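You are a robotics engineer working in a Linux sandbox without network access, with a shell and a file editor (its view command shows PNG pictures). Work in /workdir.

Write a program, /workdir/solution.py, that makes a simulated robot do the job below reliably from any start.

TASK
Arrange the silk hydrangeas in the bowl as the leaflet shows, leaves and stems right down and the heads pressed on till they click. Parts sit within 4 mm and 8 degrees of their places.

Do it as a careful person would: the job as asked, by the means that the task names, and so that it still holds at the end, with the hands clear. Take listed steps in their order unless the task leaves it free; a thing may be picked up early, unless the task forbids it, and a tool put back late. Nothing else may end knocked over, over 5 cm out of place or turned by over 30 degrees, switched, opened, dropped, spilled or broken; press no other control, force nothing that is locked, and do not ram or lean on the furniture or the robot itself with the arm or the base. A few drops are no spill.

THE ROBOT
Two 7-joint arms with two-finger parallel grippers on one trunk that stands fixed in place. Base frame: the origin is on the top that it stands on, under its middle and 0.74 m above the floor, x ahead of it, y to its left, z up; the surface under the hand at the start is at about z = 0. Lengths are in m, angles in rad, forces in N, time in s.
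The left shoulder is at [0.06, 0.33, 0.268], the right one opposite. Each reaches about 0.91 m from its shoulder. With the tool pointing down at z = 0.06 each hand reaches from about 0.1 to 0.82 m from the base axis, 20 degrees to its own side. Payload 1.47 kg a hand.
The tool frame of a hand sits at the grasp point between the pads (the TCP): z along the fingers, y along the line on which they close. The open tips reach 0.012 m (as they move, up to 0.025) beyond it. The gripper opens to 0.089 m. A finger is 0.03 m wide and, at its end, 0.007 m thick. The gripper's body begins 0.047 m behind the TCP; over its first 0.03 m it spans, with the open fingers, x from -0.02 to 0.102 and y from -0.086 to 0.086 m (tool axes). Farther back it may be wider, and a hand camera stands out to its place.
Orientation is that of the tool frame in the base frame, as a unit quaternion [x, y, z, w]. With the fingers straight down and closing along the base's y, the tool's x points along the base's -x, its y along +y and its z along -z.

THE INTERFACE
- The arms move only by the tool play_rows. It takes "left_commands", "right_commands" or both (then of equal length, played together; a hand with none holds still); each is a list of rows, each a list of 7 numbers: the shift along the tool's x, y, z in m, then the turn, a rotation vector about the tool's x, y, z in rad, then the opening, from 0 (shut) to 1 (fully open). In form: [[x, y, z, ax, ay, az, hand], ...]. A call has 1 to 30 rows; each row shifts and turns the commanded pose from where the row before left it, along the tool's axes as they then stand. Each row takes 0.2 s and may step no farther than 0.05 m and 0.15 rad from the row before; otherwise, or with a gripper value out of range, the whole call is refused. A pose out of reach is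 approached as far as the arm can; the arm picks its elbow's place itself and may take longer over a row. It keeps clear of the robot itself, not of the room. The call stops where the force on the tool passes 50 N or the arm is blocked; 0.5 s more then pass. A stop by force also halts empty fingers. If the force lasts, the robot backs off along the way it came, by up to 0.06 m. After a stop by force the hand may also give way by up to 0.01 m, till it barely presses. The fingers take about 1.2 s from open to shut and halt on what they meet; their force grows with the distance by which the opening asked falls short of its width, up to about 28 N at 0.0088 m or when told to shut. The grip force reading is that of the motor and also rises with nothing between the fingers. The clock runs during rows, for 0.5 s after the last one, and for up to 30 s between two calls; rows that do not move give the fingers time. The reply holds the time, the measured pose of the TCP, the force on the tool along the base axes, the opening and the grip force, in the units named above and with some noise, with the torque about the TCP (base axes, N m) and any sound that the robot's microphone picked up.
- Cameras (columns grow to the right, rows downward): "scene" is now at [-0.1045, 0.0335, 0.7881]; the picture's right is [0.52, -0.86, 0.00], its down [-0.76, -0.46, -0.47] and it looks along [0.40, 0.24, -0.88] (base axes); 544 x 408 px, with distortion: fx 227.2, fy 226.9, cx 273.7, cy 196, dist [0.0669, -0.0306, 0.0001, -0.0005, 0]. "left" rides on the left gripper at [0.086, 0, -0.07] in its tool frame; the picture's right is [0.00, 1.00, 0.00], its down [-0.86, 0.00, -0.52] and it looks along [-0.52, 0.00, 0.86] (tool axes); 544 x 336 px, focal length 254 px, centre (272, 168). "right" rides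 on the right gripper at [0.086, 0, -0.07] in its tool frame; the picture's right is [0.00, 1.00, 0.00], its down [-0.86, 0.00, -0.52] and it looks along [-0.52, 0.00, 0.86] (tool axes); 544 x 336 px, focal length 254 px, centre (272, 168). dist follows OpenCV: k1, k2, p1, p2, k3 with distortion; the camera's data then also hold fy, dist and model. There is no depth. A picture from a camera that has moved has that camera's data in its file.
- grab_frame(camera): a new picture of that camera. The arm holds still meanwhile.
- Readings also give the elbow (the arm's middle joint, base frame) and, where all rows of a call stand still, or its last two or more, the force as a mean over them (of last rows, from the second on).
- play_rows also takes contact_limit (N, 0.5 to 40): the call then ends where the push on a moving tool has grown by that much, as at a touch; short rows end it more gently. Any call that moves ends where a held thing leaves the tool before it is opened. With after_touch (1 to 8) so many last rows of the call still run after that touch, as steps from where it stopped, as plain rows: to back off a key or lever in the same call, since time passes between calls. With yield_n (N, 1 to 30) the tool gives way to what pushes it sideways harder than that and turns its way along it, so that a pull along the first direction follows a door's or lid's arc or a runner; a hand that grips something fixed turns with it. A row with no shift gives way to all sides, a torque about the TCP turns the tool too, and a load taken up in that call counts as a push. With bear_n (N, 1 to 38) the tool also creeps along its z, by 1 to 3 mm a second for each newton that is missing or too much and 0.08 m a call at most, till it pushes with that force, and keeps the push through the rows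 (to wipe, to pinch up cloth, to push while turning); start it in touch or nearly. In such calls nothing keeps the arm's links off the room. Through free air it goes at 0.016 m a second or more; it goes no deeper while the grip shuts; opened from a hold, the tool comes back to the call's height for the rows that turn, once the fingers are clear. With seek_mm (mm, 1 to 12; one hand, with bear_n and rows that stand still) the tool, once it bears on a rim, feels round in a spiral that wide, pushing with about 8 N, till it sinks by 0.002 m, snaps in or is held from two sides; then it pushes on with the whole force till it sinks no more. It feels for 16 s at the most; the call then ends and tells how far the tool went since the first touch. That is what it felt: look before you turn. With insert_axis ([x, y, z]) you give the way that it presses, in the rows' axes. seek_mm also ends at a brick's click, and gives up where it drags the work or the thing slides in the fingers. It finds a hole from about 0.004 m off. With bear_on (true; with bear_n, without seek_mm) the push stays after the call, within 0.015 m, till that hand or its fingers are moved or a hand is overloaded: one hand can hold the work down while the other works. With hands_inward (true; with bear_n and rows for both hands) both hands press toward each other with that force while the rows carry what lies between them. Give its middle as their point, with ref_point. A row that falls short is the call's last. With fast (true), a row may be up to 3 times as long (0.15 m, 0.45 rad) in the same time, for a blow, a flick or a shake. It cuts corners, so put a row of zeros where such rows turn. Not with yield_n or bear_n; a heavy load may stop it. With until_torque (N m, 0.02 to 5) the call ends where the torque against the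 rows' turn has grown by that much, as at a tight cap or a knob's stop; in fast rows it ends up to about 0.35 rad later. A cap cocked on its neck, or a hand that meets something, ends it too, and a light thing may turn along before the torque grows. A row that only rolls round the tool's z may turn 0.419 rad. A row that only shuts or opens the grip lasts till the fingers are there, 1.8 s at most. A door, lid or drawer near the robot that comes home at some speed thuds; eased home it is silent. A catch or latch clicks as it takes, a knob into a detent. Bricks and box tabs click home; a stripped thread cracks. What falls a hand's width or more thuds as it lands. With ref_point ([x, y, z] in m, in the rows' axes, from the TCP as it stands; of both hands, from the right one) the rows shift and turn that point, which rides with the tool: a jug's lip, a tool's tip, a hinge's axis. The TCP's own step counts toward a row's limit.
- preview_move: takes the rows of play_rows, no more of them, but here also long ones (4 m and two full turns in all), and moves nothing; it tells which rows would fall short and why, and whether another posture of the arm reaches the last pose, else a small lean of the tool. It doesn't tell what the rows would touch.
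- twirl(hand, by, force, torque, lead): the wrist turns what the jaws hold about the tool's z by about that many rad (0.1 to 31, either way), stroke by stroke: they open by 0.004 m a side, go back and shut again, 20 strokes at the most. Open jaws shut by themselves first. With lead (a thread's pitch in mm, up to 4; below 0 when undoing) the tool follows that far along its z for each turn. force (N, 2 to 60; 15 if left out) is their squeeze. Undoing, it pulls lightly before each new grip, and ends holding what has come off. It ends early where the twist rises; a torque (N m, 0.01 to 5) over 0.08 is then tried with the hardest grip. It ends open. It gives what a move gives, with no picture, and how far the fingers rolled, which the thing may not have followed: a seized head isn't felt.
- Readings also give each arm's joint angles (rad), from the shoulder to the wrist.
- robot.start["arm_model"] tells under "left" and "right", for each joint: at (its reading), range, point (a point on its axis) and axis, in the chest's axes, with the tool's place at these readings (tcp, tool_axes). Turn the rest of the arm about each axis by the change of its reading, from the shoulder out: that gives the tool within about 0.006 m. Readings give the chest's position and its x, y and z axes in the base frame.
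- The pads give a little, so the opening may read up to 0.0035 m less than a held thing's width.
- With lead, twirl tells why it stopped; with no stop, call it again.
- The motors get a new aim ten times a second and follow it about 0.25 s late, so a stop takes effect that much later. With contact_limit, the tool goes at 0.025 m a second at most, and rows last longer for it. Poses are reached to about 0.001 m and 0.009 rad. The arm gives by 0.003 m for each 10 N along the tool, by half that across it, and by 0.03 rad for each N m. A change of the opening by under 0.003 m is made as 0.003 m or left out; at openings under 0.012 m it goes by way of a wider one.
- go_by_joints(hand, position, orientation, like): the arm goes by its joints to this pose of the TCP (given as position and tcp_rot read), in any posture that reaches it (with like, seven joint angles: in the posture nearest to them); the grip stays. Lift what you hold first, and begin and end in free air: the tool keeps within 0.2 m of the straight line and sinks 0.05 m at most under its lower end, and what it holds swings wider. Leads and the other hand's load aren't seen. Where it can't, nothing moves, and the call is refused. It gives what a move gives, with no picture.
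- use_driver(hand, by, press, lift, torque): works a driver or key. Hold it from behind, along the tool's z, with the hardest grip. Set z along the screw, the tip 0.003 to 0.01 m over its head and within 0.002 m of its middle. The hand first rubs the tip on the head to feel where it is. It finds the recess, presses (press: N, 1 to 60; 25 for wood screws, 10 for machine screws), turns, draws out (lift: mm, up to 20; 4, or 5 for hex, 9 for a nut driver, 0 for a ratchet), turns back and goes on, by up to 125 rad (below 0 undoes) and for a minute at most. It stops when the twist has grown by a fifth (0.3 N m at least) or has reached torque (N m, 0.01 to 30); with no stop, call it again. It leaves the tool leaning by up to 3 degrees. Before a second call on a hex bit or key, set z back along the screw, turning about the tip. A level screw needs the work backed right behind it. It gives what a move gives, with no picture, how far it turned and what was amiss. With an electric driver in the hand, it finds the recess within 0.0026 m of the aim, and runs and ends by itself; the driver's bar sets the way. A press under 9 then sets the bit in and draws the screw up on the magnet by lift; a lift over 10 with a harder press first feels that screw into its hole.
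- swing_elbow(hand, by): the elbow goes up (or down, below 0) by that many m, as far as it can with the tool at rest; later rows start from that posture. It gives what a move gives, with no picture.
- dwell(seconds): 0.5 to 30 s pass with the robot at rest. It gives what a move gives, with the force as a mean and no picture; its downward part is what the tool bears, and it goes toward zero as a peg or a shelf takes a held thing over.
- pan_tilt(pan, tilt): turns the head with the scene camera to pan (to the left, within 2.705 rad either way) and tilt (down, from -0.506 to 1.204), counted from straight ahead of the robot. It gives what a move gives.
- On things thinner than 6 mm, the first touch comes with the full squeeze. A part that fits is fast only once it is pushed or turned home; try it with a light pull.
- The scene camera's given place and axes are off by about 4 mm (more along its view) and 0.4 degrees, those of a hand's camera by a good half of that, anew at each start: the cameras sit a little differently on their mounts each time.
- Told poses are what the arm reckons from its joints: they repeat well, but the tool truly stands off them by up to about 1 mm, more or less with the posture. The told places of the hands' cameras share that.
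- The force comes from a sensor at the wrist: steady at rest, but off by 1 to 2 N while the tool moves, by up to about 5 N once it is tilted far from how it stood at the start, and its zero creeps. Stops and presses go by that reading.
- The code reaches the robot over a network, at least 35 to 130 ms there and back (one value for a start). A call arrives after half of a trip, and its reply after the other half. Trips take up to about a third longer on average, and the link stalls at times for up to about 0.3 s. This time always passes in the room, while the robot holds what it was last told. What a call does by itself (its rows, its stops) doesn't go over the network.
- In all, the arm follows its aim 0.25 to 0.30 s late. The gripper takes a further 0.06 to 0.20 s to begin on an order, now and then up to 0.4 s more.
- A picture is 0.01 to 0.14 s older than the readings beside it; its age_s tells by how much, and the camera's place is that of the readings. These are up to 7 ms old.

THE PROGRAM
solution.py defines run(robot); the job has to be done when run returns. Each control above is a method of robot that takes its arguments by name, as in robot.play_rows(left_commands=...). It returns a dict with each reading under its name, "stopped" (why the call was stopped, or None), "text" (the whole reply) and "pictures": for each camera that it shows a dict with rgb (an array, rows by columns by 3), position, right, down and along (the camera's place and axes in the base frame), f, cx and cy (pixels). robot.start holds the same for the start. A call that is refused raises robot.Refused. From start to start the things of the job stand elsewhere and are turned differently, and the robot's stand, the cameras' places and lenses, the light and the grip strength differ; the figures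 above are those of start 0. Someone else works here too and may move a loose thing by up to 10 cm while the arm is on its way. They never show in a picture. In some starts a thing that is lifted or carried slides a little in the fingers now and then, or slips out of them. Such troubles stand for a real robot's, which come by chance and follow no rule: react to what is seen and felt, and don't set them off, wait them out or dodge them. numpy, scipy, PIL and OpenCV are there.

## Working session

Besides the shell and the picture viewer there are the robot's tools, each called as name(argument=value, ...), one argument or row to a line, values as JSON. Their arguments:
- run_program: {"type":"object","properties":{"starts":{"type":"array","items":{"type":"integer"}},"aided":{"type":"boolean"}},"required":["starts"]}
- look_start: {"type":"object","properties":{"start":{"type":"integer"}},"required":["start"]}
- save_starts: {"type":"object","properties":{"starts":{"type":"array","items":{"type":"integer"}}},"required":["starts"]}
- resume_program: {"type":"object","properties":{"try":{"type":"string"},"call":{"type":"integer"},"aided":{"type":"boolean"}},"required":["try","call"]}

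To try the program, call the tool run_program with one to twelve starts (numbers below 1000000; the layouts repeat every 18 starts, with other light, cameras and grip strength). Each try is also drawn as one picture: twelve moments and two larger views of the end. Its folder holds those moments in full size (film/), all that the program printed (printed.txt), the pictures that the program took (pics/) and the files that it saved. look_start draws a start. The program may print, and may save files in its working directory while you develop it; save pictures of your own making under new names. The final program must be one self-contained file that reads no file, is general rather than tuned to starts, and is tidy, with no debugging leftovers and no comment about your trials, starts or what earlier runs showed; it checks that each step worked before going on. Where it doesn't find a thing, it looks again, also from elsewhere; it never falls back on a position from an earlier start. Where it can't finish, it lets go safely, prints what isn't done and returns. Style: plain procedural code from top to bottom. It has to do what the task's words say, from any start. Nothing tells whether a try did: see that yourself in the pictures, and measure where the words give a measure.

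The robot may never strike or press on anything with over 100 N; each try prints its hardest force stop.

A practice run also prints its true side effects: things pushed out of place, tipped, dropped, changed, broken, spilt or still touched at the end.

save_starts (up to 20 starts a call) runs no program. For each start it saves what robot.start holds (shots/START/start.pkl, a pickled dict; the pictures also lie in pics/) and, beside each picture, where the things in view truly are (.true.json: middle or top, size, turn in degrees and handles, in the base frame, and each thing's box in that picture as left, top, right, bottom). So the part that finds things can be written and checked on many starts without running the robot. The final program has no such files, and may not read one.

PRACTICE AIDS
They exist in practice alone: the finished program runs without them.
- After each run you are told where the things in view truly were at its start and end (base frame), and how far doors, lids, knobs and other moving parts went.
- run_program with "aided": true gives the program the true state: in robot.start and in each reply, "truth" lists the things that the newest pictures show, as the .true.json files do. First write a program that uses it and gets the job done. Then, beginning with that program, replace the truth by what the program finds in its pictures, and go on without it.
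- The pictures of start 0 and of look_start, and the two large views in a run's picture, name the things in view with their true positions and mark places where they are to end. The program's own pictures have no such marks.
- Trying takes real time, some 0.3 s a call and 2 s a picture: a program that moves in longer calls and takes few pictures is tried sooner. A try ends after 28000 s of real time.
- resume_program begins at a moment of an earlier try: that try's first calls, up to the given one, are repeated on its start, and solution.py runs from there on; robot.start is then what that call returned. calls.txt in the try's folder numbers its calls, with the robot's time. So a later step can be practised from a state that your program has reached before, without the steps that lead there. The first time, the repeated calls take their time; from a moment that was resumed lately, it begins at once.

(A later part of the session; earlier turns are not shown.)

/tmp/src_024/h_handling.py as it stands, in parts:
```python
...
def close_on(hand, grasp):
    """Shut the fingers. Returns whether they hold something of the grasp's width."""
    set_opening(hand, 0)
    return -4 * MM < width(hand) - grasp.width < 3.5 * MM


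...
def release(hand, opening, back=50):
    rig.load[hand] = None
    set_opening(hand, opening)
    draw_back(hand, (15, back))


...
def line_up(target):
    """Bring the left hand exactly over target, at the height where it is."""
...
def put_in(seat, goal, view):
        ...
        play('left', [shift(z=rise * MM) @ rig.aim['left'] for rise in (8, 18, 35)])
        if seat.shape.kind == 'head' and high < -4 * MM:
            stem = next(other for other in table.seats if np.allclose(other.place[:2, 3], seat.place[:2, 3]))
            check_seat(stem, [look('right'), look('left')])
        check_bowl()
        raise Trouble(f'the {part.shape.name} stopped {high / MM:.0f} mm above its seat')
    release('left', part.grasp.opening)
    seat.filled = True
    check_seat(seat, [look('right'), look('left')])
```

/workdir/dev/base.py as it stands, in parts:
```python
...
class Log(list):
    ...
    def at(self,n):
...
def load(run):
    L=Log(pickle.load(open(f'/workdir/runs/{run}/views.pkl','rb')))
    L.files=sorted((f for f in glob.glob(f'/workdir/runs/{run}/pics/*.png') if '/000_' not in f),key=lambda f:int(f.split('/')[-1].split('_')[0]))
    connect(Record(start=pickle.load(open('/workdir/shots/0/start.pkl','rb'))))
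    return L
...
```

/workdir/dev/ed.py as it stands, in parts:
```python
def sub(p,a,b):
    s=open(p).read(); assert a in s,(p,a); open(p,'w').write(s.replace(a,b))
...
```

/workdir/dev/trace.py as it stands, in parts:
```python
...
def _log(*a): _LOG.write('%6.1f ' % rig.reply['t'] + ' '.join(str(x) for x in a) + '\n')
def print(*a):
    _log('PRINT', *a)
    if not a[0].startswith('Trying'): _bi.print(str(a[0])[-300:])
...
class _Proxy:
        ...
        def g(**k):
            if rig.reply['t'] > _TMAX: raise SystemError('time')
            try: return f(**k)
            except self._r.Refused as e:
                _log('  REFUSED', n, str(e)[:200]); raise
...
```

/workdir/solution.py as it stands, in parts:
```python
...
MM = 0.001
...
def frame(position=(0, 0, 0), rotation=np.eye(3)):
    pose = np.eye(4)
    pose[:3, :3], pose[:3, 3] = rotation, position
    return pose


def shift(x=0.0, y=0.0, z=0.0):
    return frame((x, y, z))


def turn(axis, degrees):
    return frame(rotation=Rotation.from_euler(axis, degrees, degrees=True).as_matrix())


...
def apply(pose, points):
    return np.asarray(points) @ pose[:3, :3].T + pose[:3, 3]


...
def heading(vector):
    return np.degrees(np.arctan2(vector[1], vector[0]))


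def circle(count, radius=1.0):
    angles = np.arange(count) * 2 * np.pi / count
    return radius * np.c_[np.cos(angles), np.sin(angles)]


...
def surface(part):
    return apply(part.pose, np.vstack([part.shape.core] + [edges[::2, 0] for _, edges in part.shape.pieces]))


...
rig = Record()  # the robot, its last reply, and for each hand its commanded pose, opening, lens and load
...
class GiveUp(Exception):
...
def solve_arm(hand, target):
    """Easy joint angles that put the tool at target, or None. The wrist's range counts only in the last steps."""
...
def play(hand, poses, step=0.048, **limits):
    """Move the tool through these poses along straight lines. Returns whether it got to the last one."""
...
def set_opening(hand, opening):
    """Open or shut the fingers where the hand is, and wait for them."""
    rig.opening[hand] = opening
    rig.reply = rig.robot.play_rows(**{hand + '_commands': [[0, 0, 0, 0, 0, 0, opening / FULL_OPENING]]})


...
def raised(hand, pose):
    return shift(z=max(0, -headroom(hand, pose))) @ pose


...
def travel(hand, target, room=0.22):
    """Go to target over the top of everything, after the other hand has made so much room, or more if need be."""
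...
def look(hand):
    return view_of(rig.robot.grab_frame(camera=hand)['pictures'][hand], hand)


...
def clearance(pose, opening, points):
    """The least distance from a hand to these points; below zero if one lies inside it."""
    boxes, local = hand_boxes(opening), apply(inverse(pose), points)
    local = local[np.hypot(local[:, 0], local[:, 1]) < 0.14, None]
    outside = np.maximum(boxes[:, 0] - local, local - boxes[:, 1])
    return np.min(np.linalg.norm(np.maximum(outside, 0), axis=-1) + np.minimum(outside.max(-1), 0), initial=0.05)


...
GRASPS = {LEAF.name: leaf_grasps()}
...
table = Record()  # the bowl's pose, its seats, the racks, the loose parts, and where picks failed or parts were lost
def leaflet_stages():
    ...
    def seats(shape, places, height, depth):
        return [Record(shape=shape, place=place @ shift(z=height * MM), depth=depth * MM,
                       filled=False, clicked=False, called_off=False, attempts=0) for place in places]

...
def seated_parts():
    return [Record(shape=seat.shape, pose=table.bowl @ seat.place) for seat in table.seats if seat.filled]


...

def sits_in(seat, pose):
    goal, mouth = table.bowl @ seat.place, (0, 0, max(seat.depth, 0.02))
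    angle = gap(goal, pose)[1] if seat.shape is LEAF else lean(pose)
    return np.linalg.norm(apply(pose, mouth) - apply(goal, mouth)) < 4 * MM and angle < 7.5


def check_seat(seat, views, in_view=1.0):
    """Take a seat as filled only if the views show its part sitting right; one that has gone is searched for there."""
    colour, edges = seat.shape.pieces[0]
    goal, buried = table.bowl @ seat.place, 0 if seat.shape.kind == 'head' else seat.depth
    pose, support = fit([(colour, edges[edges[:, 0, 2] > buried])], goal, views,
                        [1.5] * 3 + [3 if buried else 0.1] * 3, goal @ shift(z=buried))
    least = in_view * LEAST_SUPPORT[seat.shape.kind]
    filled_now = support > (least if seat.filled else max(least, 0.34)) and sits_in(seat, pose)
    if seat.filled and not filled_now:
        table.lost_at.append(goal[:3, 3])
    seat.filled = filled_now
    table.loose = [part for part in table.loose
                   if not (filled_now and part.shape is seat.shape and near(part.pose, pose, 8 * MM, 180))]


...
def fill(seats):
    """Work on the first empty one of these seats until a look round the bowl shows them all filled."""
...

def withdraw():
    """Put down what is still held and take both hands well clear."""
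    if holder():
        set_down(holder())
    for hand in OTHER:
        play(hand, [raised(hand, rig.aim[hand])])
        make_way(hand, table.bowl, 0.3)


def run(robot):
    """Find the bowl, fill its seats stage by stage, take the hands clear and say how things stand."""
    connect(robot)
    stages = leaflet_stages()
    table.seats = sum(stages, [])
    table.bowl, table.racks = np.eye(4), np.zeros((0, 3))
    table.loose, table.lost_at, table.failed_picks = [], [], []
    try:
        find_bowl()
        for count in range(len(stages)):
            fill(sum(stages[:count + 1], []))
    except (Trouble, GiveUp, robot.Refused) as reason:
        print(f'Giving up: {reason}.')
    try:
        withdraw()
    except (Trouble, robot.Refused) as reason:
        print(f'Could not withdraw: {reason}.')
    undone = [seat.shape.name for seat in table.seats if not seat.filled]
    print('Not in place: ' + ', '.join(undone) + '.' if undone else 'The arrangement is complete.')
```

```bash
cd /workdir; cat > /tmp/e5.py <<'EOF'
exec(open('/workdir/dev/ed.py').read())
sub(G, """                       filled=False, clicked=False, called_off=False, attempts=0) for place in places]""",
       """                       filled=False, clicked=False, called_off=False, drift=np.zeros(2), attempts=0) for place in places]""")
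sub(G, """def sits_in(seat, pose):
    goal, mouth""", """def sits_in(seat, pose):
    \"\"\"Whether a part at this pose is in its seat. A head that has clicked on may lean a little with its stem.\"\"\"
    goal, mouth""")
sub(G, "    return np.linalg.norm(apply(pose, mouth) - apply(goal, mouth)) < 4 * MM and angle < 7.5",
       "    return np.linalg.norm(apply(pose, mouth) - apply(goal, mouth)) < (6.5 if seat.clicked else 4) * MM and angle < 7.5")
sub(G, "    seat.filled = filled_now\n", "    seat.filled, seat.drift = filled_now, (pose - goal)[:2, 3]\n")
sub(H, """    check_seat(seat, [look('right'), look('left')])
""", """    check_seat(seat, [look('right'), look('left')])


def nudge_upright(seat):
    \"\"\"Shut the fingers on a seated head along the way it leans, which pushes it back over its hole, and let go.\"\"\"
    grasp, place = GRASPS[seat.shape.name][0], frame((table.bowl @ seat.place)[:3, 3])
    target = place @ turn('z', heading(seat.drift) % 180 + 90) @ grasp.hold
    rig.opening['left'] = grasp.opening + 6 * MM
    travel('left', shift(z=0.04) @ target)
    line_up(target)
    if play('left', [target], contact_limit=4):
        line_up(target)
        close_on('left', grasp)
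    release('left', grasp.opening + 6 * MM)
""")
sub(I, '''def withdraw():''', '''def straighten(seat):
    """The centre head stands so high that the play of its stem can take it out of place: see that it is upright."""
    for _ in range(4):
        if np.linalg.norm(seat.drift) < 2.3 * MM:
            break
        print(f'Straightening the {seat.shape.name}.')
        with suppress(Trouble):
            nudge_upright(seat)
        fill(table.seats)
    seat.filled = np.linalg.norm(seat.drift) < 4 * MM


def withdraw():''')
sub(I, """            fill(sum(stages[:count + 1], []))
""", """            fill(sum(stages[:count + 1], []))
        straighten(table.seats[-1])
""")
EOF
python3 /tmp/e5.py; grep -n "look('right'), look('left')" src/h_handling.py; grep -c "def nudge_upright" src/h_handling.py
cat > dev/x_lean.py <<'EOF'

_TMAX = 1200
_straighten = straighten
def _pink(tag, seat):
    t = {x['name']: x for x in _S.truth if 'centre' in x}
    p = t.get('pink hydrangea head')
    _log('LEAN', tag, 'seen', seat.drift * 1000, 'true', p and ((np.array(p['centre'][:2]) - (0.297, 0.288)) * 1000, p['centre'][2], p.get('tilt')), seat.filled)
def straighten(seat):
    rng = np.random.default_rng(int(rig.robot.start['pictures']['left']['rgb'].sum()))
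    _pink('natural', seat); _straighten(seat); _pink('natural done', seat)
    for _ in range(3):
        way = rng.uniform(0, 360); grasp = GRASPS[seat.shape.name][0]
        target = frame((table.bowl @ seat.place)[:3, 3]) @ turn('z', way % 180 + 90) @ grasp.hold
        rig.opening['left'] = 72 * MM
        travel('left', shift(z=0.04) @ target); play('left', [target], contact_limit=4); set_opening('left', 0)
        play('left', [frame(apply(turn('z', way), (4.3 * MM, 0, 0))) @ target])
        release('left', 72 * MM)
        fill(table.seats)
        _pink('injected %.0f' % way, seat); _straighten(seat); _pink('done', seat)
EOF
dev/build.sh; awk 'length>120{print FILENAME": "FNR": "length}' solution.py; cat > /tmp/t.py <<'EOF'
exec(open('/workdir/dev/base.py').read())
L=load('023_start235'); L.at(len(L)-1); seat=table.seats[-1]; g=GRASPS[seat.shape.name][0]
P=np.vstack([surface(p) for p in seated_parts()[:-1]])
for h in range(0,360,30):
    d=circle(12)[h//30]; t=frame((table.bowl@seat.place)[:3,3])@turn('z',heading(d)%180+90)@g.hold
    print(h,'y.d %.2f'%(t[:2,1]@d),'x',heading(t[:3,0]).round(),[solve_arm('left',p) is not None for p in (t,raised('left',t))],'%.0f %.0f'%(clearance(t,0.072,P)*1e3,clearance(t,0.052,P)*1e3), end=' | ')
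EOF
python3 /tmp/t.py
```

```text
338:            check_seat(stem, [look('right'), look('left')])
343:    check_seat(seat, [look('right'), look('left')])
1
1558 solution.py
solution.py: 932: 121
0 y.d -1.00 x -90.0 [True, True] 14 14 | 30 y.d -1.00 x -60.0 [True, True] 14 12 | 60 y.d -1.00 x -30.0 [True, True] 14 14 | 90 y.d -1.00 x -0.0 [True, True] 14 12 | 120 y.d -1.00 x 30.0 [True, True] 14 14 | 150 y.d -1.00 x 60.0 [True, True] 14 12 | 180 y.d 1.00 x -90.0 [True, True] 14 14 | 210 y.d 1.00 x -60.0 [True, True] 14 12 | 240 y.d 1.00 x -30.0 [True, True] 14 14 | 270 y.d 1.00 x -0.0 [True, True] 14 12 | 300 y.d 1.00 x 30.0 [True, True] 14 14 | 330 y.d 1.00 x 60.0 [True, True] 14 12 | 
```

```bash
cd /workdir; ls; ls src dev; cat dev/build.sh; wc -l src/*
```

```text
__pycache__
dev
pics
runs
shots
solution.py
src
start0
dev:
base.py
build.sh
c004.pkl
calib0.py
cases.pkl
e1.py
e2.py
e3.py
e4.py
e5.py
e6.py
ed.py
fitleaf.py
kin0.py
lib0.py
lib1.py
loose.pkl
m_left_0.png
m_left_1.png
m_right_0.png
m_right_1.png
m_scene_0.png
m_scene_1.png
mc.py
mont.py
mv.py
ortho.py
ps.txt
t1.py
t2.py
t3.py
t4.py
t5.py
t6.py
t7.py
t8.py
t9.py
trace.py
u1.py
u10.py
u11.py
u12.py
u13.py
u14.py
u15.py
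u16.py
u17.py
u18.py
u19.py
u2.py
u20.py
u21.py
u22.py
u23.py
u24.py
u3.py
u30.py
u31.py
u32.py
u33.py
u34.py
u35.py
u36.py
u37.py
u38.py
u39.py
u4.py
u40.py
u41.py
u42.py
u43.py
u44.py
u5.py
u6.py
u7.py
u8.py
u9.py
v.png
v2.png
x1.py
x_drop.py
x_leaf.py
x_lean.py
x_reach.py

src:
a_geometry.py
b_shapes.py
c_vision.py
d_search.py
e_arms.py
f_grasps.py
g_table.py
h_handling.py
i_job.py
#!/bin/bash
cd /workdir; cat src/[a-z]_*.py > solution.py; for f in "$@"; do cat dev/$f.py >> solution.py; done; python3 -m py_compile solution.py && python3 -m pyflakes solution.py 2>/dev/null; wc -l solution.py
   92 src/a_geometry.py
  123 src/b_shapes.py
  197 src/c_vision.py
  168 src/d_search.py
  210 src/e_arms.py
  127 src/f_grasps.py
  196 src/g_table.py
  356 src/h_handling.py
   89 src/i_job.py
 1558 total
```

```bash
cd /workdir; cat src/g_table.py
```

```text
# ---------------------------------------------------------------- what is where

BOWL_BEARINGS = {'left': (295, 200, 100), 'right': (250, 160, 70)}
LEAST_SUPPORT = {'leaf': 0.5, 'stem': 0.2, 'head': 0.35}  # of a seated part in plain view

table = Record()  # the bowl's pose, its seats, the racks, the loose parts, and where picks failed or parts were lost


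def leaflet_stages():
    """The seats in the leaflet's order: what goes there, its pose in the bowl, and how deep it goes in."""
    def seats(shape, places, height, depth):
        return [Record(shape=shape, place=place @ shift(z=height * MM), depth=depth * MM,
                       filled=False, clicked=False, called_off=False, drift=np.zeros(2), attempts=0) for place in places]

    centre, far, far_left, near_left, nearest, near_right, far_right = HOLES
    return [seats(LEAF, [SLOTS[index] for index in (2, 3, 1, 4, 0, 5)], -20, 20),
            seats(LONG_STEM, [centre], -27.5, 27.5) + seats(SHORT_STEM, HOLES[1:], -27.5, 27.5),
            seats(WHITE_HEAD, [nearest, far_left, far_right], 29.5, 12)
            + seats(BLUE_HEAD, [far, near_left, near_right], 29.5, 12) + seats(PINK_HEAD, [centre], 65.5, 12)]


def seated_parts():
    return [Record(shape=seat.shape, pose=table.bowl @ seat.place) for seat in table.seats if seat.filled]


def from_bowl(points):
    """How near these points come to the bowl's axis."""
    return np.hypot(*(np.reshape(points, (-1, 3)) - table.bowl[:3, 3])[:, :2].T).min()


def holder():
    return next((hand for hand in OTHER if rig.load[hand]), None)


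def obstacles(but=None):
    """Points on the bowl, on the feet of the arms and on all parts that stand somewhere."""
    feet = [ring(36, 58, z) + rig.model[hand]['point'][0] for hand in OTHER for z in range(0, 200, 12)]
    parts = [surface(part) for part in table.loose + seated_parts() if part is not but]
    return np.vstack([apply(table.bowl, BOWL_POINTS)] + feet + parts)


def look_round(hand, centre, distance, bearings):
    """Pictures of centre from several sides; the bearings count from the way that the arm points."""
    open_wide(hand)
    azimuth = heading(centre - np.array(rig.model[hand]['point'][0]))
    poses = [raised(hand, viewpoint(centre, distance, azimuth + bearing, 58)) for bearing in bearings]
    stops = [(solve_arm(hand, pose), pose) for pose in poses]
    stops = sorted(((angles[6], pose) for angles, pose in stops if angles is not None), key=lambda stop: stop[0],
                   reverse=rig.reply[hand + '_joint angles'][6] > 0)
    views = []
    for _, pose in stops:
        with suppress(Blocked):
            travel(hand, pose, room=0.26 if hand == 'left' else 0.36)
            views.append(look(hand))
    return views


def find_bowl():
    """Find the empty bowl and use it to learn how the hands' cameras sit."""
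    for hand, y in (('left', 0.3), ('right', 0.0), ('left', 0.55), ('right', -0.3)):
        bowl, match = find_foam(look_round(hand, np.array([0.35, y, 0.05]), 0.36, [295]))
        if match < 0.5:
            continue
        left, right = (look_round(each, bowl[:3, 3], 0.23, BOWL_BEARINGS[each]) for each in ('left', 'right'))
        bowl, match = find_foam(right + left)
        if match < 0.6 or len(right) < 2 or len(left) < 2:
            continue
        balance_colours(right[0], bowl)
        balance_colours(left[0], bowl)
        table.bowl, support = calibrate(right + left, turn_to_holes(right + left, bowl))
        if support > 0.6:
            return
    raise GiveUp('the bowl was not found')


def fit_bowl(guess, views, slack, reaches):
    """Fit the bowl, with all that it holds, as it stands on the table."""
    pieces = [('green', np.vstack([HOLE_EDGES, FOAM_EDGES]))]
    for seat in table.seats:
        if seat.filled and seat.shape.kind != 'stem':
            colour, edges = seat.shape.pieces[0]
            pieces.append((colour, moved(seat.place, edges)))
    return fit(pieces, guess, views, (slack, slack, 0.1, 0.1, 0.1, slack), reaches=reaches)


def likely_bowl(views):
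    """The pose, round the last known one, at which the views best show the colours of the bowl and of what it holds."""
    probes = [('green', ring(24, 77, 0), 2), ('dark', np.array([place[:3, 3] for place in SLOTS + HOLES]), 2)]
    probes += [(seat.shape.pieces[0][0], apply(seat.place, seat.shape.core[:21:2]), 1)
               for seat in table.seats if seat.filled and seat.shape.kind != 'stem']
    offsets = np.c_[np.indices((51, 51)).reshape(2, -1).T - 25, np.zeros(51 * 51)] * 5 * MM
    poses = [table.bowl @ turn('z', angle) for angle in range(-28, 29, 4)]
    scores = np.zeros((len(poses), len(offsets)))
    for (index, pose), view, (colour, points, weight) in product(enumerate(poses), views, probes):
        colours = colours_at(view, project(view, offsets[:, None] + apply(pose, points)))
        scores[index] += weight * np.nan_to_num(likeness(view, colour, colours)).mean(1)
    index, offset = np.unravel_index(np.argmax(scores), scores.shape)
    return frame(offsets[offset]) @ poses[index]


def bowl_in_place(view):
    seen, support = fit_bowl(table.bowl, [view], 1.5, (4, 2))
    return support > 0.35 - 0.009 * len(seated_parts()) and near(seen, table.bowl, 3 * MM, 2)


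def sits_in(seat, pose):
    """Whether a part at this pose is in its seat. A head that has clicked on may lean a little with its stem."""
    goal, mouth = table.bowl @ seat.place, (0, 0, max(seat.depth, 0.02))
    angle = gap(goal, pose)[1] if seat.shape is LEAF else lean(pose)
    return np.linalg.norm(apply(pose, mouth) - apply(goal, mouth)) < (6.5 if seat.clicked else 4) * MM and angle < 7.5


def check_seat(seat, views, in_view=1.0):
    """Take a seat as filled only if the views show its part sitting right; one that has gone is searched for there."""
    colour, edges = seat.shape.pieces[0]
    goal, buried = table.bowl @ seat.place, 0 if seat.shape.kind == 'head' else seat.depth
    pose, support = fit([(colour, edges[edges[:, 0, 2] > buried])], goal, views,
                        [1.5] * 3 + [3 if buried else 0.1] * 3, goal @ shift(z=buried))
    least = in_view * LEAST_SUPPORT[seat.shape.kind]
    filled_now = support > (least if seat.filled else max(least, 0.34)) and sits_in(seat, pose)
    if seat.filled and not filled_now:
        table.lost_at.append(goal[:3, 3])
    seat.filled, seat.drift = filled_now, (pose - goal)[:2, 3]
    table.loose = [part for part in table.loose
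                   if not (filled_now and part.shape is seat.shape and near(part.pose, pose, 8 * MM, 180))]


def check_bowl():
    """Look at the bowl from all sides, follow it if it has moved, and check the parts in it."""
    hand = 'right' if holder() == 'left' else 'left'
    views = look_round(hand, table.bowl[:3, 3], 0.27, BOWL_BEARINGS[hand])
    if len(views) < 2:
        raise Trouble('the bowl cannot be looked at')
    seen, support = max((fit_bowl(guess, views, 5, (10, 6, 3, 2)) for guess in (table.bowl, likely_bowl(views))),
                        key=lambda result: result[1])
    if support < 0.18:
        raise Trouble('the bowl is not to be seen')
    by_holes, support = fit([('green', HOLE_EDGES)], seen, views, (2, 2, 0.1, 0.1, 0.1, 2), reaches=(3, 2, 2, 2))
    seen, doubt = by_holes if support > 0.3 else seen, 1 if hand == 'left' else 2
    if not near(seen, table.bowl, doubt * MM, doubt * 0.6):
        table.bowl = seen
    crowded = any(part.shape.kind == 'head' for part in seated_parts())
    for seat in table.seats:
        if {'leaf': True, 'stem': not crowded, 'head': seat.filled}[seat.shape.kind]:
            check_seat(seat, views, 0.5 if crowded else 1)


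def still_there(part, views):
    seen, support = refit(part.shape, part.pose, views, 2, 2)
    return support > 0.3 and near(seen, part.pose, 3 * MM, 4)


def survey(centre):
    """Look at a stretch of the table from all sides and list the loose parts that lie there."""
    hand = 'right' if centre[1] < 0.15 else 'left'
    views = look_round(hand, np.r_[centre[:2], 0.04], 0.31, (45, 135, 225, 315))
    if len(views) < 2:
        return
    racks = np.vstack([table.racks, find_racks(views, table.bowl, centre)])
    table.racks = racks[np.unique(np.floor(racks / (4 * MM)), axis=0, return_index=True)[1]]
    table.loose = [part for part in table.loose if still_there(part, views)
                   or abs(apply(part.pose, part.shape.middle) - centre)[:2].max() > SURVEY_RADIUS - 0.04]
    for shape in (LEAF, LONG_STEM, SHORT_STEM, PINK_HEAD, BLUE_HEAD, WHITE_HEAD):
        empty = [seat for seat in table.seats if seat.shape is shape and not seat.filled]
        missing = len(empty) - len(loose(shape))
        for part in find_parts(views, shape, missing, table.loose + seated_parts(), table.bowl, centre):
            seat = next((seat for seat in empty
                         if sits_in(seat, part.pose) and (seat.clicked or shape.kind != 'head')), None)
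            if seat:
                seat.filled = True
            else:
                table.loose.append(part)


def loose(shape):
    return [part for part in table.loose if part.shape is shape]


def search(seat):
    """Survey the places where parts were lost, then the likeliest others, until a part for this seat is known."""
    while table.lost_at:
        place = table.lost_at[-1]
        if from_bowl(place) < 0.12:
            check_bowl()
        table.lost_at = [other for other in table.lost_at if np.linalg.norm((other - place)[:2]) > 0.1]
        survey(place)
    offsets = [(0.06, -0.32), (0.04, 0.3), (0.03, 0), (0.15, -0.4), (-0.08, -0.3),
               (0.15, 0.1), (-0.08, 0.4), (0.15, 0.45), (0.05, -0.6)]
    if seat.shape.kind == 'head':
        offsets[:2] = offsets[1::-1]
    while not seat.filled and not loose(seat.shape):
        if not offsets:
            raise GiveUp(f'no loose {seat.shape.name} was found')
        survey(table.bowl[:3, 3] + (*offsets.pop(0), 0))
```

```bash
cd /workdir; cat src/h_handling.py; cat src/i_job.py; cat dev/x_lean.py
```

```text
# ---------------------------------------------------------------- handling one part

def square_up(part):
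    """Spin a round part's frame about its axis until x points ahead or, where it lies, up."""
    if part.shape.kind != 'leaf':
        way = (0, 0, 1) if 45 < lean(part.pose) < 135 else (1, 0, 0)
        part.pose = part.pose @ turn('z', heading(part.pose[:3, :3].T @ way))


def pick_pose(part, grasp, skew):
    """The tool's pose for a grasp; with a skew, the closing fingers turn the part into line."""
    return part.pose @ grasp.hold @ grasp.pinch @ turn('x', skew) @ inverse(grasp.pinch)


def choose_goal(seat, grasp, hold):
    """How best to seat a part that the left hand holds so: the part's pose in the seat and a cost, or None."""
    points, options = obstacles(), []
    for spin in (0,) if seat.shape is LEAF else range(0, 360, 15):
        goal = table.bowl @ seat.place @ turn('z', spin)
        pose = goal @ hold
        room = clearance(pose, grasp.opening, points)
        if room > 1 * MM and lean(pose, (0, 0, -1)) < 26:
            options.append((max(0, 8 - room / MM) / 4 + angle_between(pose[:3, 0], (1, 0, 0)) / 180, goal))
    for cost, goal in sorted(options, key=lambda option: option[0]):
        angles = solve_arm('left', goal @ hold)
        if angles is not None:
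            return Record(pose=goal, cost=cost + 8 * max(0, angles[3] - 3))
    return None


def pick_options(part):
    """The ways to take a loose part from more or less above, each with a first idea of its cost."""
    square_up(part)
    urgency = 12 if from_bowl(surface(part)) < 0.15 else 0  # a part at the bowl goes first, before it is shut in
    for grasp, skew in product(grasps_for(part), (0, -10, 10, -20, 20, -35, 35) if part.shape is LEAF else (0,)):
        pose = pick_pose(part, grasp, skew)
        tilt = lean(pose, (0, 0, -1))
        if tilt > 60:
            continue
        cost = (grasp.cost + abs(skew) / 15 + 3 * (abs(skew) > 20)
                + angle_between(pose[:3, 0], (1, 0, 0)) / 180 - pose[1, 3] / 4)
        for hand, detour in [('left', 0)] if grasp.final else [('right', 2.5), ('left', 6)]:
            awkward = tilt / (20 if SIDE[hand] * pose[1, 3] > -0.05 else 13)
            failures = sum(used == hand and near(pose, tried, 25 * MM, 30) for used, tried in table.failed_picks)
            yield Record(hand=hand, part=part, grasp=grasp, skew=skew,
                         cost=cost + detour + awkward + 5 * failures - urgency)


def choose_pick(seat):
    """The easiest way to pick up a loose part for this seat, or None."""
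    shape, best, least = seat.shape, None, np.inf
    around = {id(part): (surface(part), obstacles(but=part)) for part in loose(shape)}
    options = [option for part in loose(shape) for option in pick_options(part)]
    for option in sorted(options, key=lambda option: option.cost):
        if option.cost >= least:
            break
        hand, grasp, (body, points) = option.hand, option.grasp, around[id(option.part)]
        pose = pick_pose(option.part, grasp, option.skew)
        way = [pose @ shift(z=-back) for back in (0, 0.03, 0.06, 0.1, 0.15)]
        height = hand_points(pose, grasp.opening)[:, 2].min() - max(0, body[:, 2].min())
        if height < -2 * MM or clearance(pose, grasp.width, points) < -2 * MM:
            continue
        rack_room = min(clearance(pose, gape, table.racks) for gape in (grasp.width, grasp.opening))
        cost = option.cost + max(0, 25 - height / MM) / 15 + 2 * max(0, 2 - rack_room / MM)
        if cost >= least or clearance(pose, grasp.opening, body) < -1 * MM:
            continue
        room = min(clearance(stop, grasp.opening, points) for stop in way)
        cost += max(0, 6 - room / MM) / 3
        if cost >= least or room < -2 * MM or hand == 'right' and not leaves_room(shape, grasp):
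            continue
        if grasp.final and shape is LEAF:
            goal = choose_goal(seat, grasp, grasp.hold)
            cost += goal.cost if goal else 8
        if (cost < least and not any(at_leaflet(table.bowl, hand_points(stop, grasp.opening)).any() for stop in way)
                and all(solve_arm(hand, stop) is not None for stop in (pose, raised(hand, way[-1])))):
            best, least, option.tight = option, cost, min(room, rack_room) < 6 * MM
    return best


def way_out(part, pose):
    """The first leg for a hand at pose that takes a part out from under the bowl and its leaves, before the lift."""
    body, points = surface(part), np.vstack([obstacles(), table.racks])
    things = cKDTree(points)

    def cost(leg):
        steps = [leg * share for share in (0.2, 0.4, 0.6, 0.8)]
        steps += [leg + (0, 0, rise) for rise in np.arange(0, 0.1, 0.008)]
        brushes = sum(things.query(body + step, distance_upper_bound=3.5 * MM)[0].min() < 1 for step in steps)
        knocks = sum(clearance(frame(step) @ pose, part.grasp.width, points) < 1 * MM for step in steps[1::2])
        return brushes + 4 * knocks + np.linalg.norm(leg[:2]) / 0.03

    legs = [-back * pose[:3, 2] for back in (0.03, 0.06, 0.1)]
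    return min(legs + [np.r_[way * length, 4 * MM] for length in (0.025, 0.05, 0.08) for way in circle(12)], key=cost)


def forget(part, place):
    table.loose = [other for other in table.loose if other is not part]
    table.lost_at.append(place)


def close_on(hand, grasp):
    """Shut the fingers. Returns whether they hold something of the grasp's width."""
    set_opening(hand, 0)
    return -4 * MM < width(hand) - grasp.width < 3.5 * MM


def pick_up(seat):
    shape, option = seat.shape, choose_pick(seat)
    if option is None:
        forget(loose(shape)[0], apply(loose(shape)[0].pose, shape.middle))
        raise Trouble(f'there is no way to take the {shape.name}')
    hand, part, grasp = option.hand, option.part, option.grasp
    place = apply(part.pose, shape.middle)
    rig.opening[hand] = grasp.opening
    target = pick_pose(part, grasp, option.skew)
    try:
        travel(hand, target @ shift(z=-0.15))
    except Trouble:
        table.failed_picks.append((hand, target))
        raise
    view = look(hand)
    seen, support = refit(shape, part.pose, [view], 3, 3)
    if support < 0.25 or np.linalg.norm(apply(seen, shape.middle) - place) > 4 * MM:
        forget(part, place)
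        raise Trouble(f'the {shape.name} is no longer where it was')
    part.pose = refit(shape, part.pose, part.views + [view], 3, 3)[0]
    square_up(part)
    target = pick_pose(part, grasp, option.skew)
    if play(hand, [target @ shift(z=-0.09 if option.tight else -0.035)]) and not play(hand, [target], contact_limit=5):
        play(hand, [tool(hand) @ shift(z=-1 * MM)])
    short = gap(tool(hand), target)[0]
    if not (short < grasp.spare + 1 * MM and close_on(hand, grasp)):
        table.failed_picks.append((hand, target))
        forget(part, place)
        release(hand, grasp.opening, 120)
        raise Trouble(f'the {shape.name} was not gripped')
    table.loose = [other for other in table.loose if other is not part]
    rig.load[hand], part.grasp, part.hold = part, grasp, grasp.hold @ shift(z=-short if short > 2 * MM else 0)
    if from_bowl(surface(part)) < 0.17 and surface(part)[:, 2].min() < table.bowl[2, 3] - 0.02:
        play(hand, [frame(way_out(part, target)) @ rig.aim[hand]], contact_limit=6)
        play(hand, [raised(hand, rig.aim[hand])], step=0.015)
    else:
        draw_back(hand, (8, 18, 32))


def draw_back(hand, steps):
    """Back away along the fingers, by these distances in mm, and rise."""
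    path = [rig.aim[hand] @ shift(z=-back * MM) for back in steps]
    play(hand, path + [raised(hand, path[-1])])


def release(hand, opening, back=50):
    rig.load[hand] = None
    set_opening(hand, opening)
    draw_back(hand, (15, back))


def side_view(hand):
    """The other hand's view of this one, corrected by where it shows the nearer finger."""
    view, pose, edges = look(OTHER[hand]), rig.lens[hand].offset @ tool(hand), finger_edges(width(hand))
    nearer = edges[edges[:, 0, 1] * apply(inverse(pose), camera(view)[:3, 3])[1] > 0]
    seen, support = fit([('dark', nearer)], pose, [view], (1.5, 0.1, 1.5, 0.1, 0.3, 0.1), reaches=(4, 2, 2))
    if support > 0.3:
        view.tool = pose @ inverse(seen) @ view.tool
    return view


def fit_hold(hand, views, pivots=range(-70, 71, 10)):
    """The tool's pose in the frame of the part that it holds, which may have slid or pivoted; and the support.

    For a head that is the support of its socket, which alone tells how it is turned, in all views but one."""
    part, pose = rig.load[hand], rig.lens[hand].offset @ tool(hand)
    pieces, pinch, expected = part.shape.pieces, pose @ part.grasp.pinch, pose @ inverse(part.hold)
    if part.shape.kind == 'head':
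        ball = fit(pieces[:1], expected, views, (2, 0.4, 3, 0.1, 0.1, 0.1), pinch)[0]
        for guess, angle in ((ball, 2), (ball, 8), (turn_to_socket(ball, views), 8)):
            seen = fit(pieces, guess, views, [2, 0.4, 3] + [angle] * 3, pinch, (8, 4, 2, 2))[0]
            support = sorted(fit(pieces[1:], seen, [view], [0.1] * 6, reaches=(2,))[1] for view in views)[1]
            if support > 0.35:
                break
        return inverse(seen if support > 0.35 else ball) @ pose, support
    guesses = [pinch @ turn('y', pivot) @ inverse(pinch) @ expected for pivot in pivots]
    fits = [fit(pieces, guess, views, (3, 0.4, 3, 1.5, 5, 1.5), pinch, (10, 6, 3, 2, 2)) for guess in guesses]
    seen, support = max(fits, key=lambda result: result[1] - min(gap(expected, result[0])[1] / 200, 0.08))
    return inverse(seen) @ pose, support


def inspect(hand, pose, sides):
    """Hold the part near that pose of the tool and measure, from so many sides, how it sits in the fingers.

    The other hand looks along the line on which they close, so that a pivot shows. Returns the hand's own view."""
    part, other = rig.load[hand], OTHER[hand]
    spot = np.r_[(pose @ inverse(part.hold))[:2, 3], SAFE_HEIGHT - 0.035]
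    closing = (SIDE[hand] * heading(pose[:3, 1]) - 17) % 180 + 17
    turned = frame(spot) @ turn('z', SIDE[hand] * (np.clip(closing, 70, 145) - closing)) @ frame(-spot) @ pose
    travel(hand, pose if solve_arm(hand, turned) is None else turned)
    open_wide(other)
    views = []
    for bearing in (90, 125, 70) if closing < 110 else (125, 90, 70):
        with suppress(Blocked):
            travel(other, kept_clear(viewpoint(spot, 0.23, bearing * SIDE[hand], 10), [tool(hand)], 0), room=0)
            views.append(side_view(hand))
        if len(views) >= sides or views and bearing == 70:
            own = look(hand)
            hold, support = fit_hold(hand, views + [own])
            if support > 0.35 or part.shape.kind == 'head' and not part.grasp.final:
                part.hold = hold
                return own
    if width(hand) < 3 * MM:
        lose(hand)
    set_down(hand)
    raise Trouble(f'the {part.shape.name} in the {hand} hand could not be made out')


def set_down(hand):
    """Lower what the hand holds onto the place from which it was taken, else beside the racks, else where it is."""
    part, upright = rig.load[hand], turn('z', 180) @ DOWN
    for pose in (part.pose @ part.hold, frame(apply(part.pose, part.shape.middle)) @ upright,
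                 table.bowl @ shift(0.17, -0.27, -0.03) @ upright):
        if lean(pose, (0, 0, -1)) < 30 and solve_arm(hand, pose) is not None:
            with suppress(Blocked):
                travel(hand, raised(hand, pose))
                break
    else:
        pose = shift(z=-tool(hand)[2, 3]) @ tool(hand)
    play(hand, [shift(z=-5 * MM) @ pose], contact_limit=4)
    release(hand, part.grasp.opening + 10 * MM)
    table.lost_at.append(pose[:3, 3])


def hand_over(giver, seat):
    """Pass the part to the other hand: to the left one in a final grasp, to the right one so as to allow that."""
    part, taker = rig.load[giver], OTHER[giver]
    options = [(hands_apart(part.hold, part.grasp.opening, grasp.hold, grasp.opening), grasp)
               for grasp in GRASPS[part.shape.name] if grasp.final == (taker == 'left')]
    for room, grasp in sorted(options, key=lambda option: option[1].cost - min(option[0] / MM, 15) / 4):
        place = None
        if room > 4 * MM and (choose_goal(seat, grasp, grasp.hold) if grasp.final else leaves_room(part.shape, grasp)):
            place = meeting_place({giver: part.hold, taker: grasp.hold}, taker)
        if place is not None:
            break
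    else:
        set_down(giver)
        raise Trouble(f'the {part.shape.name} cannot be passed on as it is held')
    rig.opening[taker] = grasp.opening
    travel(taker, ASIDE[taker] @ place @ grasp.hold, room=0.3)
    travel(giver, place @ part.hold, room=0)
    play(taker, [place @ grasp.hold @ shift(z=-0.08)])
    planned = part.hold
    part.hold, support = fit_hold(giver, [look(taker), look(giver)])
    target = tool(giver) @ inverse(part.hold) @ grasp.hold
    if support < 0.35 and part.shape.kind != 'head' or not near(planned, part.hold, 12 * MM, 12):
        raise Trouble(f'the {part.shape.name} shifted in the {giver} hand')
    arrived = play(taker, [target @ shift(z=-0.035)]) and play(taker, [target], contact_limit=5)
    if not (arrived and close_on(taker, grasp)):
        release(taker, grasp.opening)
        raise Trouble(f'the {taker} hand missed the {part.shape.name}')
    release(giver, part.grasp.opening + 4 * MM)
    rig.load[taker], part.grasp, part.hold = part, grasp, grasp.hold


def line_up(target):
    """Bring the left hand exactly over target, at the height where it is."""
    for _ in range(3):
        above = shift(z=tool('left')[2, 3] - target[2, 3]) @ target
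        if gap(tool('left'), above)[0] < 0.6 * MM:
            break
        rig.aim['left'] = tool('left')
        play('left', [above])


def sink(target, force, slant=0):
    """Lower the left hand until it meets that force. Returns how far above target it stands and whether it clicked.

    A push bends the arm outward; a slant toward the shoulder makes up for that."""
    depth = tool('left')[2, 3] - target[2, 3] + (4 + 0.4 * force) * MM
    inward = unit((rig.model['left']['point'][0] - target[:3, 3]) * (1, 1, 0))
    deep = frame(slant * depth * inward) @ shift(z=-(4 + 0.4 * force) * MM) @ target
    play('left', [deep], step=4 * MM, contact_limit=force)
    clicked = 'snap' in rig.reply['text']
    if not rig.reply['stopped']:
        rig.aim['left'] = deep
        play('left', [tool('left')], step=0.02)
    return tool('left')[2, 3] - target[2, 3], clicked


def ease_in(target):
    """Lower a leaf or stem, the hand giving way to the sides of its hole. Returns how far above target it ends."""
    sink(target, 5)
    down = (-tool('left')[2, :3]).tolist()
    take_reply(rig.robot.play_rows(left_commands=[[0] * 7] * 15, bear_n=8, yield_n=1, insert_axis=down))
    rig.aim['left'] = shift(z=-2 * MM) @ tool('left')
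    return tool('left')[2, 3] - target[2, 3]


def press_on(seat, target):
    """Press a head until it clicks; if it jams, let it right itself and grip it anew. Returns as ease_in does."""
    high, seat.clicked = sink(target, 7)
    for force in (22, 30, 30):
        if seat.clicked or not -4 * MM < high < 8 * MM:
            break
        line_up(target)
        seat.clicked = sink(target, force, 0.35)[1]
        if force > 22 and not seat.clicked:
            set_opening('left', rig.load['left'].grasp.opening)
            play('left', [shift(z=2 * MM) @ target])
            set_opening('left', 0)
    line_up(target)
    return high


def put_in(seat, goal, view):
    """Seat the part that the left hand holds above it. A doubtful look calls that off, but not twice running."""
    part, wary, seat.called_off = rig.load['left'], not seat.called_off, True
    target = goal @ part.hold
    hover = shift(z=seat.depth + 7 * MM) @ target
    if wary and not bowl_in_place(view):
        check_bowl()
        raise Trouble('the bowl had moved')
    way = [between(tool('left'), raised('left', hover), share) for share in (0, 0.33, 0.67, 1)]
    way += [between(way[-1], target, share) for share in (0.33, 0.67, 1)]
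    play('right', [kept_clear(rig.aim['right'], way, part.grasp.opening)])
    travel('left', shift(z=5 * MM) @ hover, room=0)
    if wary and seat.shape.kind != 'head':
        hold, support = fit_hold('left', [side_view('left'), look('left')], pivots=[0])
        if support > 0.45 and not near(inverse(hold), inverse(part.hold), 1.8 * MM, 3):
            raise Trouble(f'the {part.shape.name} shifted in the fingers')
    seat.called_off = False
    play('left', [hover])
    line_up(target)
    high = press_on(seat, target) if seat.shape.kind == 'head' else ease_in(target)
    if not (seat.clicked if seat.shape.kind == 'head' else -3.5 * MM < high < 2.5 * MM):
        play('left', [shift(z=rise * MM) @ rig.aim['left'] for rise in (8, 18, 35)])
        if seat.shape.kind == 'head' and high < -4 * MM:
            stem = next(other for other in table.seats if np.allclose(other.place[:2, 3], seat.place[:2, 3]))
            check_seat(stem, [look('right'), look('left')])
        check_bowl()
        raise Trouble(f'the {part.shape.name} stopped {high / MM:.0f} mm above its seat')
    release('left', part.grasp.opening)
    seat.filled = True
    check_seat(seat, [look('right'), look('left')])


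def nudge_upright(seat):
    """Shut the fingers on a seated head along the way it leans, which pushes it back over its hole, and let go."""
    grasp, place = GRASPS[seat.shape.name][0], frame((table.bowl @ seat.place)[:3, 3])
    target = place @ turn('z', heading(seat.drift) % 180 + 90) @ grasp.hold
    rig.opening['left'] = grasp.opening + 6 * MM
    travel('left', shift(z=0.04) @ target)
    line_up(target)
    if play('left', [target], contact_limit=4):
        line_up(target)
        close_on('left', grasp)
    release('left', grasp.opening + 6 * MM)


# ---------------------------------------------------------------- the job

def work_on(seat):
    """One attempt to fill a seat, going on from wherever the last one ended."""
    if holder() and rig.load[holder()].shape is not seat.shape:
        set_down(holder())
    if not holder():
        search(seat)
        if seat.filled:
            return
        pick_up(seat)
    hand, sides = holder(), 1 if seat.attempts == 1 else 2
    part = rig.load[hand]
    goal = hand == 'left' and part.grasp.final and choose_goal(seat, part.grasp, part.hold)
    if goal:
        view = inspect(hand, shift(z=SAFE_HEIGHT - goal.pose[2, 3]) @ goal.pose @ part.hold, sides)
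        goal = choose_goal(seat, part.grasp, part.hold)
    else:
        inspect(hand, shift(0.36, 0.1 * SIDE[hand], SAFE_HEIGHT + 0.04) @ turn('z', 205) @ DOWN, sides)
    if goal:
        put_in(seat, goal.pose, view)
    else:
        hand_over(hand, seat)


def fill(seats):
    """Work on the first empty one of these seats until a look round the bowl shows them all filled."""
    for _ in range(20 * len(seats)):
        seat = next((seat for seat in seats if not seat.filled), None)
        try:
            if seat is None:
                check_bowl()
                if all(seat.filled for seat in seats):
                    return
                continue
            seat.attempts += 1
            if seat.attempts > 16:
                break
            if seat.attempts % 5 == 0:
                check_bowl()
            work_on(seat)
        except Trouble as trouble:
            print(f'Trying again: {trouble}.')
    raise GiveUp('there were too many failed attempts')


def straighten(seat):
    """The centre head stands so high that the play of its stem can take it out of place: see that it is upright."""
    for _ in range(4):
        if np.linalg.norm(seat.drift) < 2.3 * MM:
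            break
        print(f'Straightening the {seat.shape.name}.')
        with suppress(Trouble):
            nudge_upright(seat)
        fill(table.seats)
    seat.filled = np.linalg.norm(seat.drift) < 4 * MM


def withdraw():
    """Put down what is still held and take both hands well clear."""
    if holder():
        set_down(holder())
    for hand in OTHER:
        play(hand, [raised(hand, rig.aim[hand])])
        make_way(hand, table.bowl, 0.3)


def run(robot):
    """Find the bowl, fill its seats stage by stage, take the hands clear and say how things stand."""
    connect(robot)
    stages = leaflet_stages()
    table.seats = sum(stages, [])
    table.bowl, table.racks = np.eye(4), np.zeros((0, 3))
    table.loose, table.lost_at, table.failed_picks = [], [], []
    try:
        find_bowl()
        for count in range(len(stages)):
            fill(sum(stages[:count + 1], []))
        straighten(table.seats[-1])
    except (Trouble, GiveUp, robot.Refused) as reason:
        print(f'Giving up: {reason}.')
    try:
        withdraw()
    except (Trouble, robot.Refused) as reason:
        print(f'Could not withdraw: {reason}.')
    undone = [seat.shape.name for seat in table.seats if not seat.filled]
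    print('Not in place: ' + ', '.join(undone) + '.' if undone else 'The arrangement is complete.')

_TMAX = 1200
_straighten = straighten
def _pink(tag, seat):
    t = {x['name']: x for x in _S.truth if 'centre' in x}
    p = t.get('pink hydrangea head')
    _log('LEAN', tag, 'seen', seat.drift * 1000, 'true', p and ((np.array(p['centre'][:2]) - (0.297, 0.288)) * 1000, p['centre'][2], p.get('tilt')), seat.filled)
def straighten(seat):
    rng = np.random.default_rng(int(rig.robot.start['pictures']['left']['rgb'].sum()))
    _pink('natural', seat); _straighten(seat); _pink('natural done', seat)
    for _ in range(3):
        way = rng.uniform(0, 360); grasp = GRASPS[seat.shape.name][0]
        target = frame((table.bowl @ seat.place)[:3, 3]) @ turn('z', way % 180 + 90) @ grasp.hold
        rig.opening['left'] = 72 * MM
        travel('left', shift(z=0.04) @ target); play('left', [target], contact_limit=4); set_opening('left', 0)
        play('left', [frame(apply(turn('z', way), (4.3 * MM, 0, 0))) @ target])
        release('left', 72 * MM)
        fill(table.seats)
        _pink('injected %.0f' % way, seat); _straighten(seat); _pink('done', seat)
```

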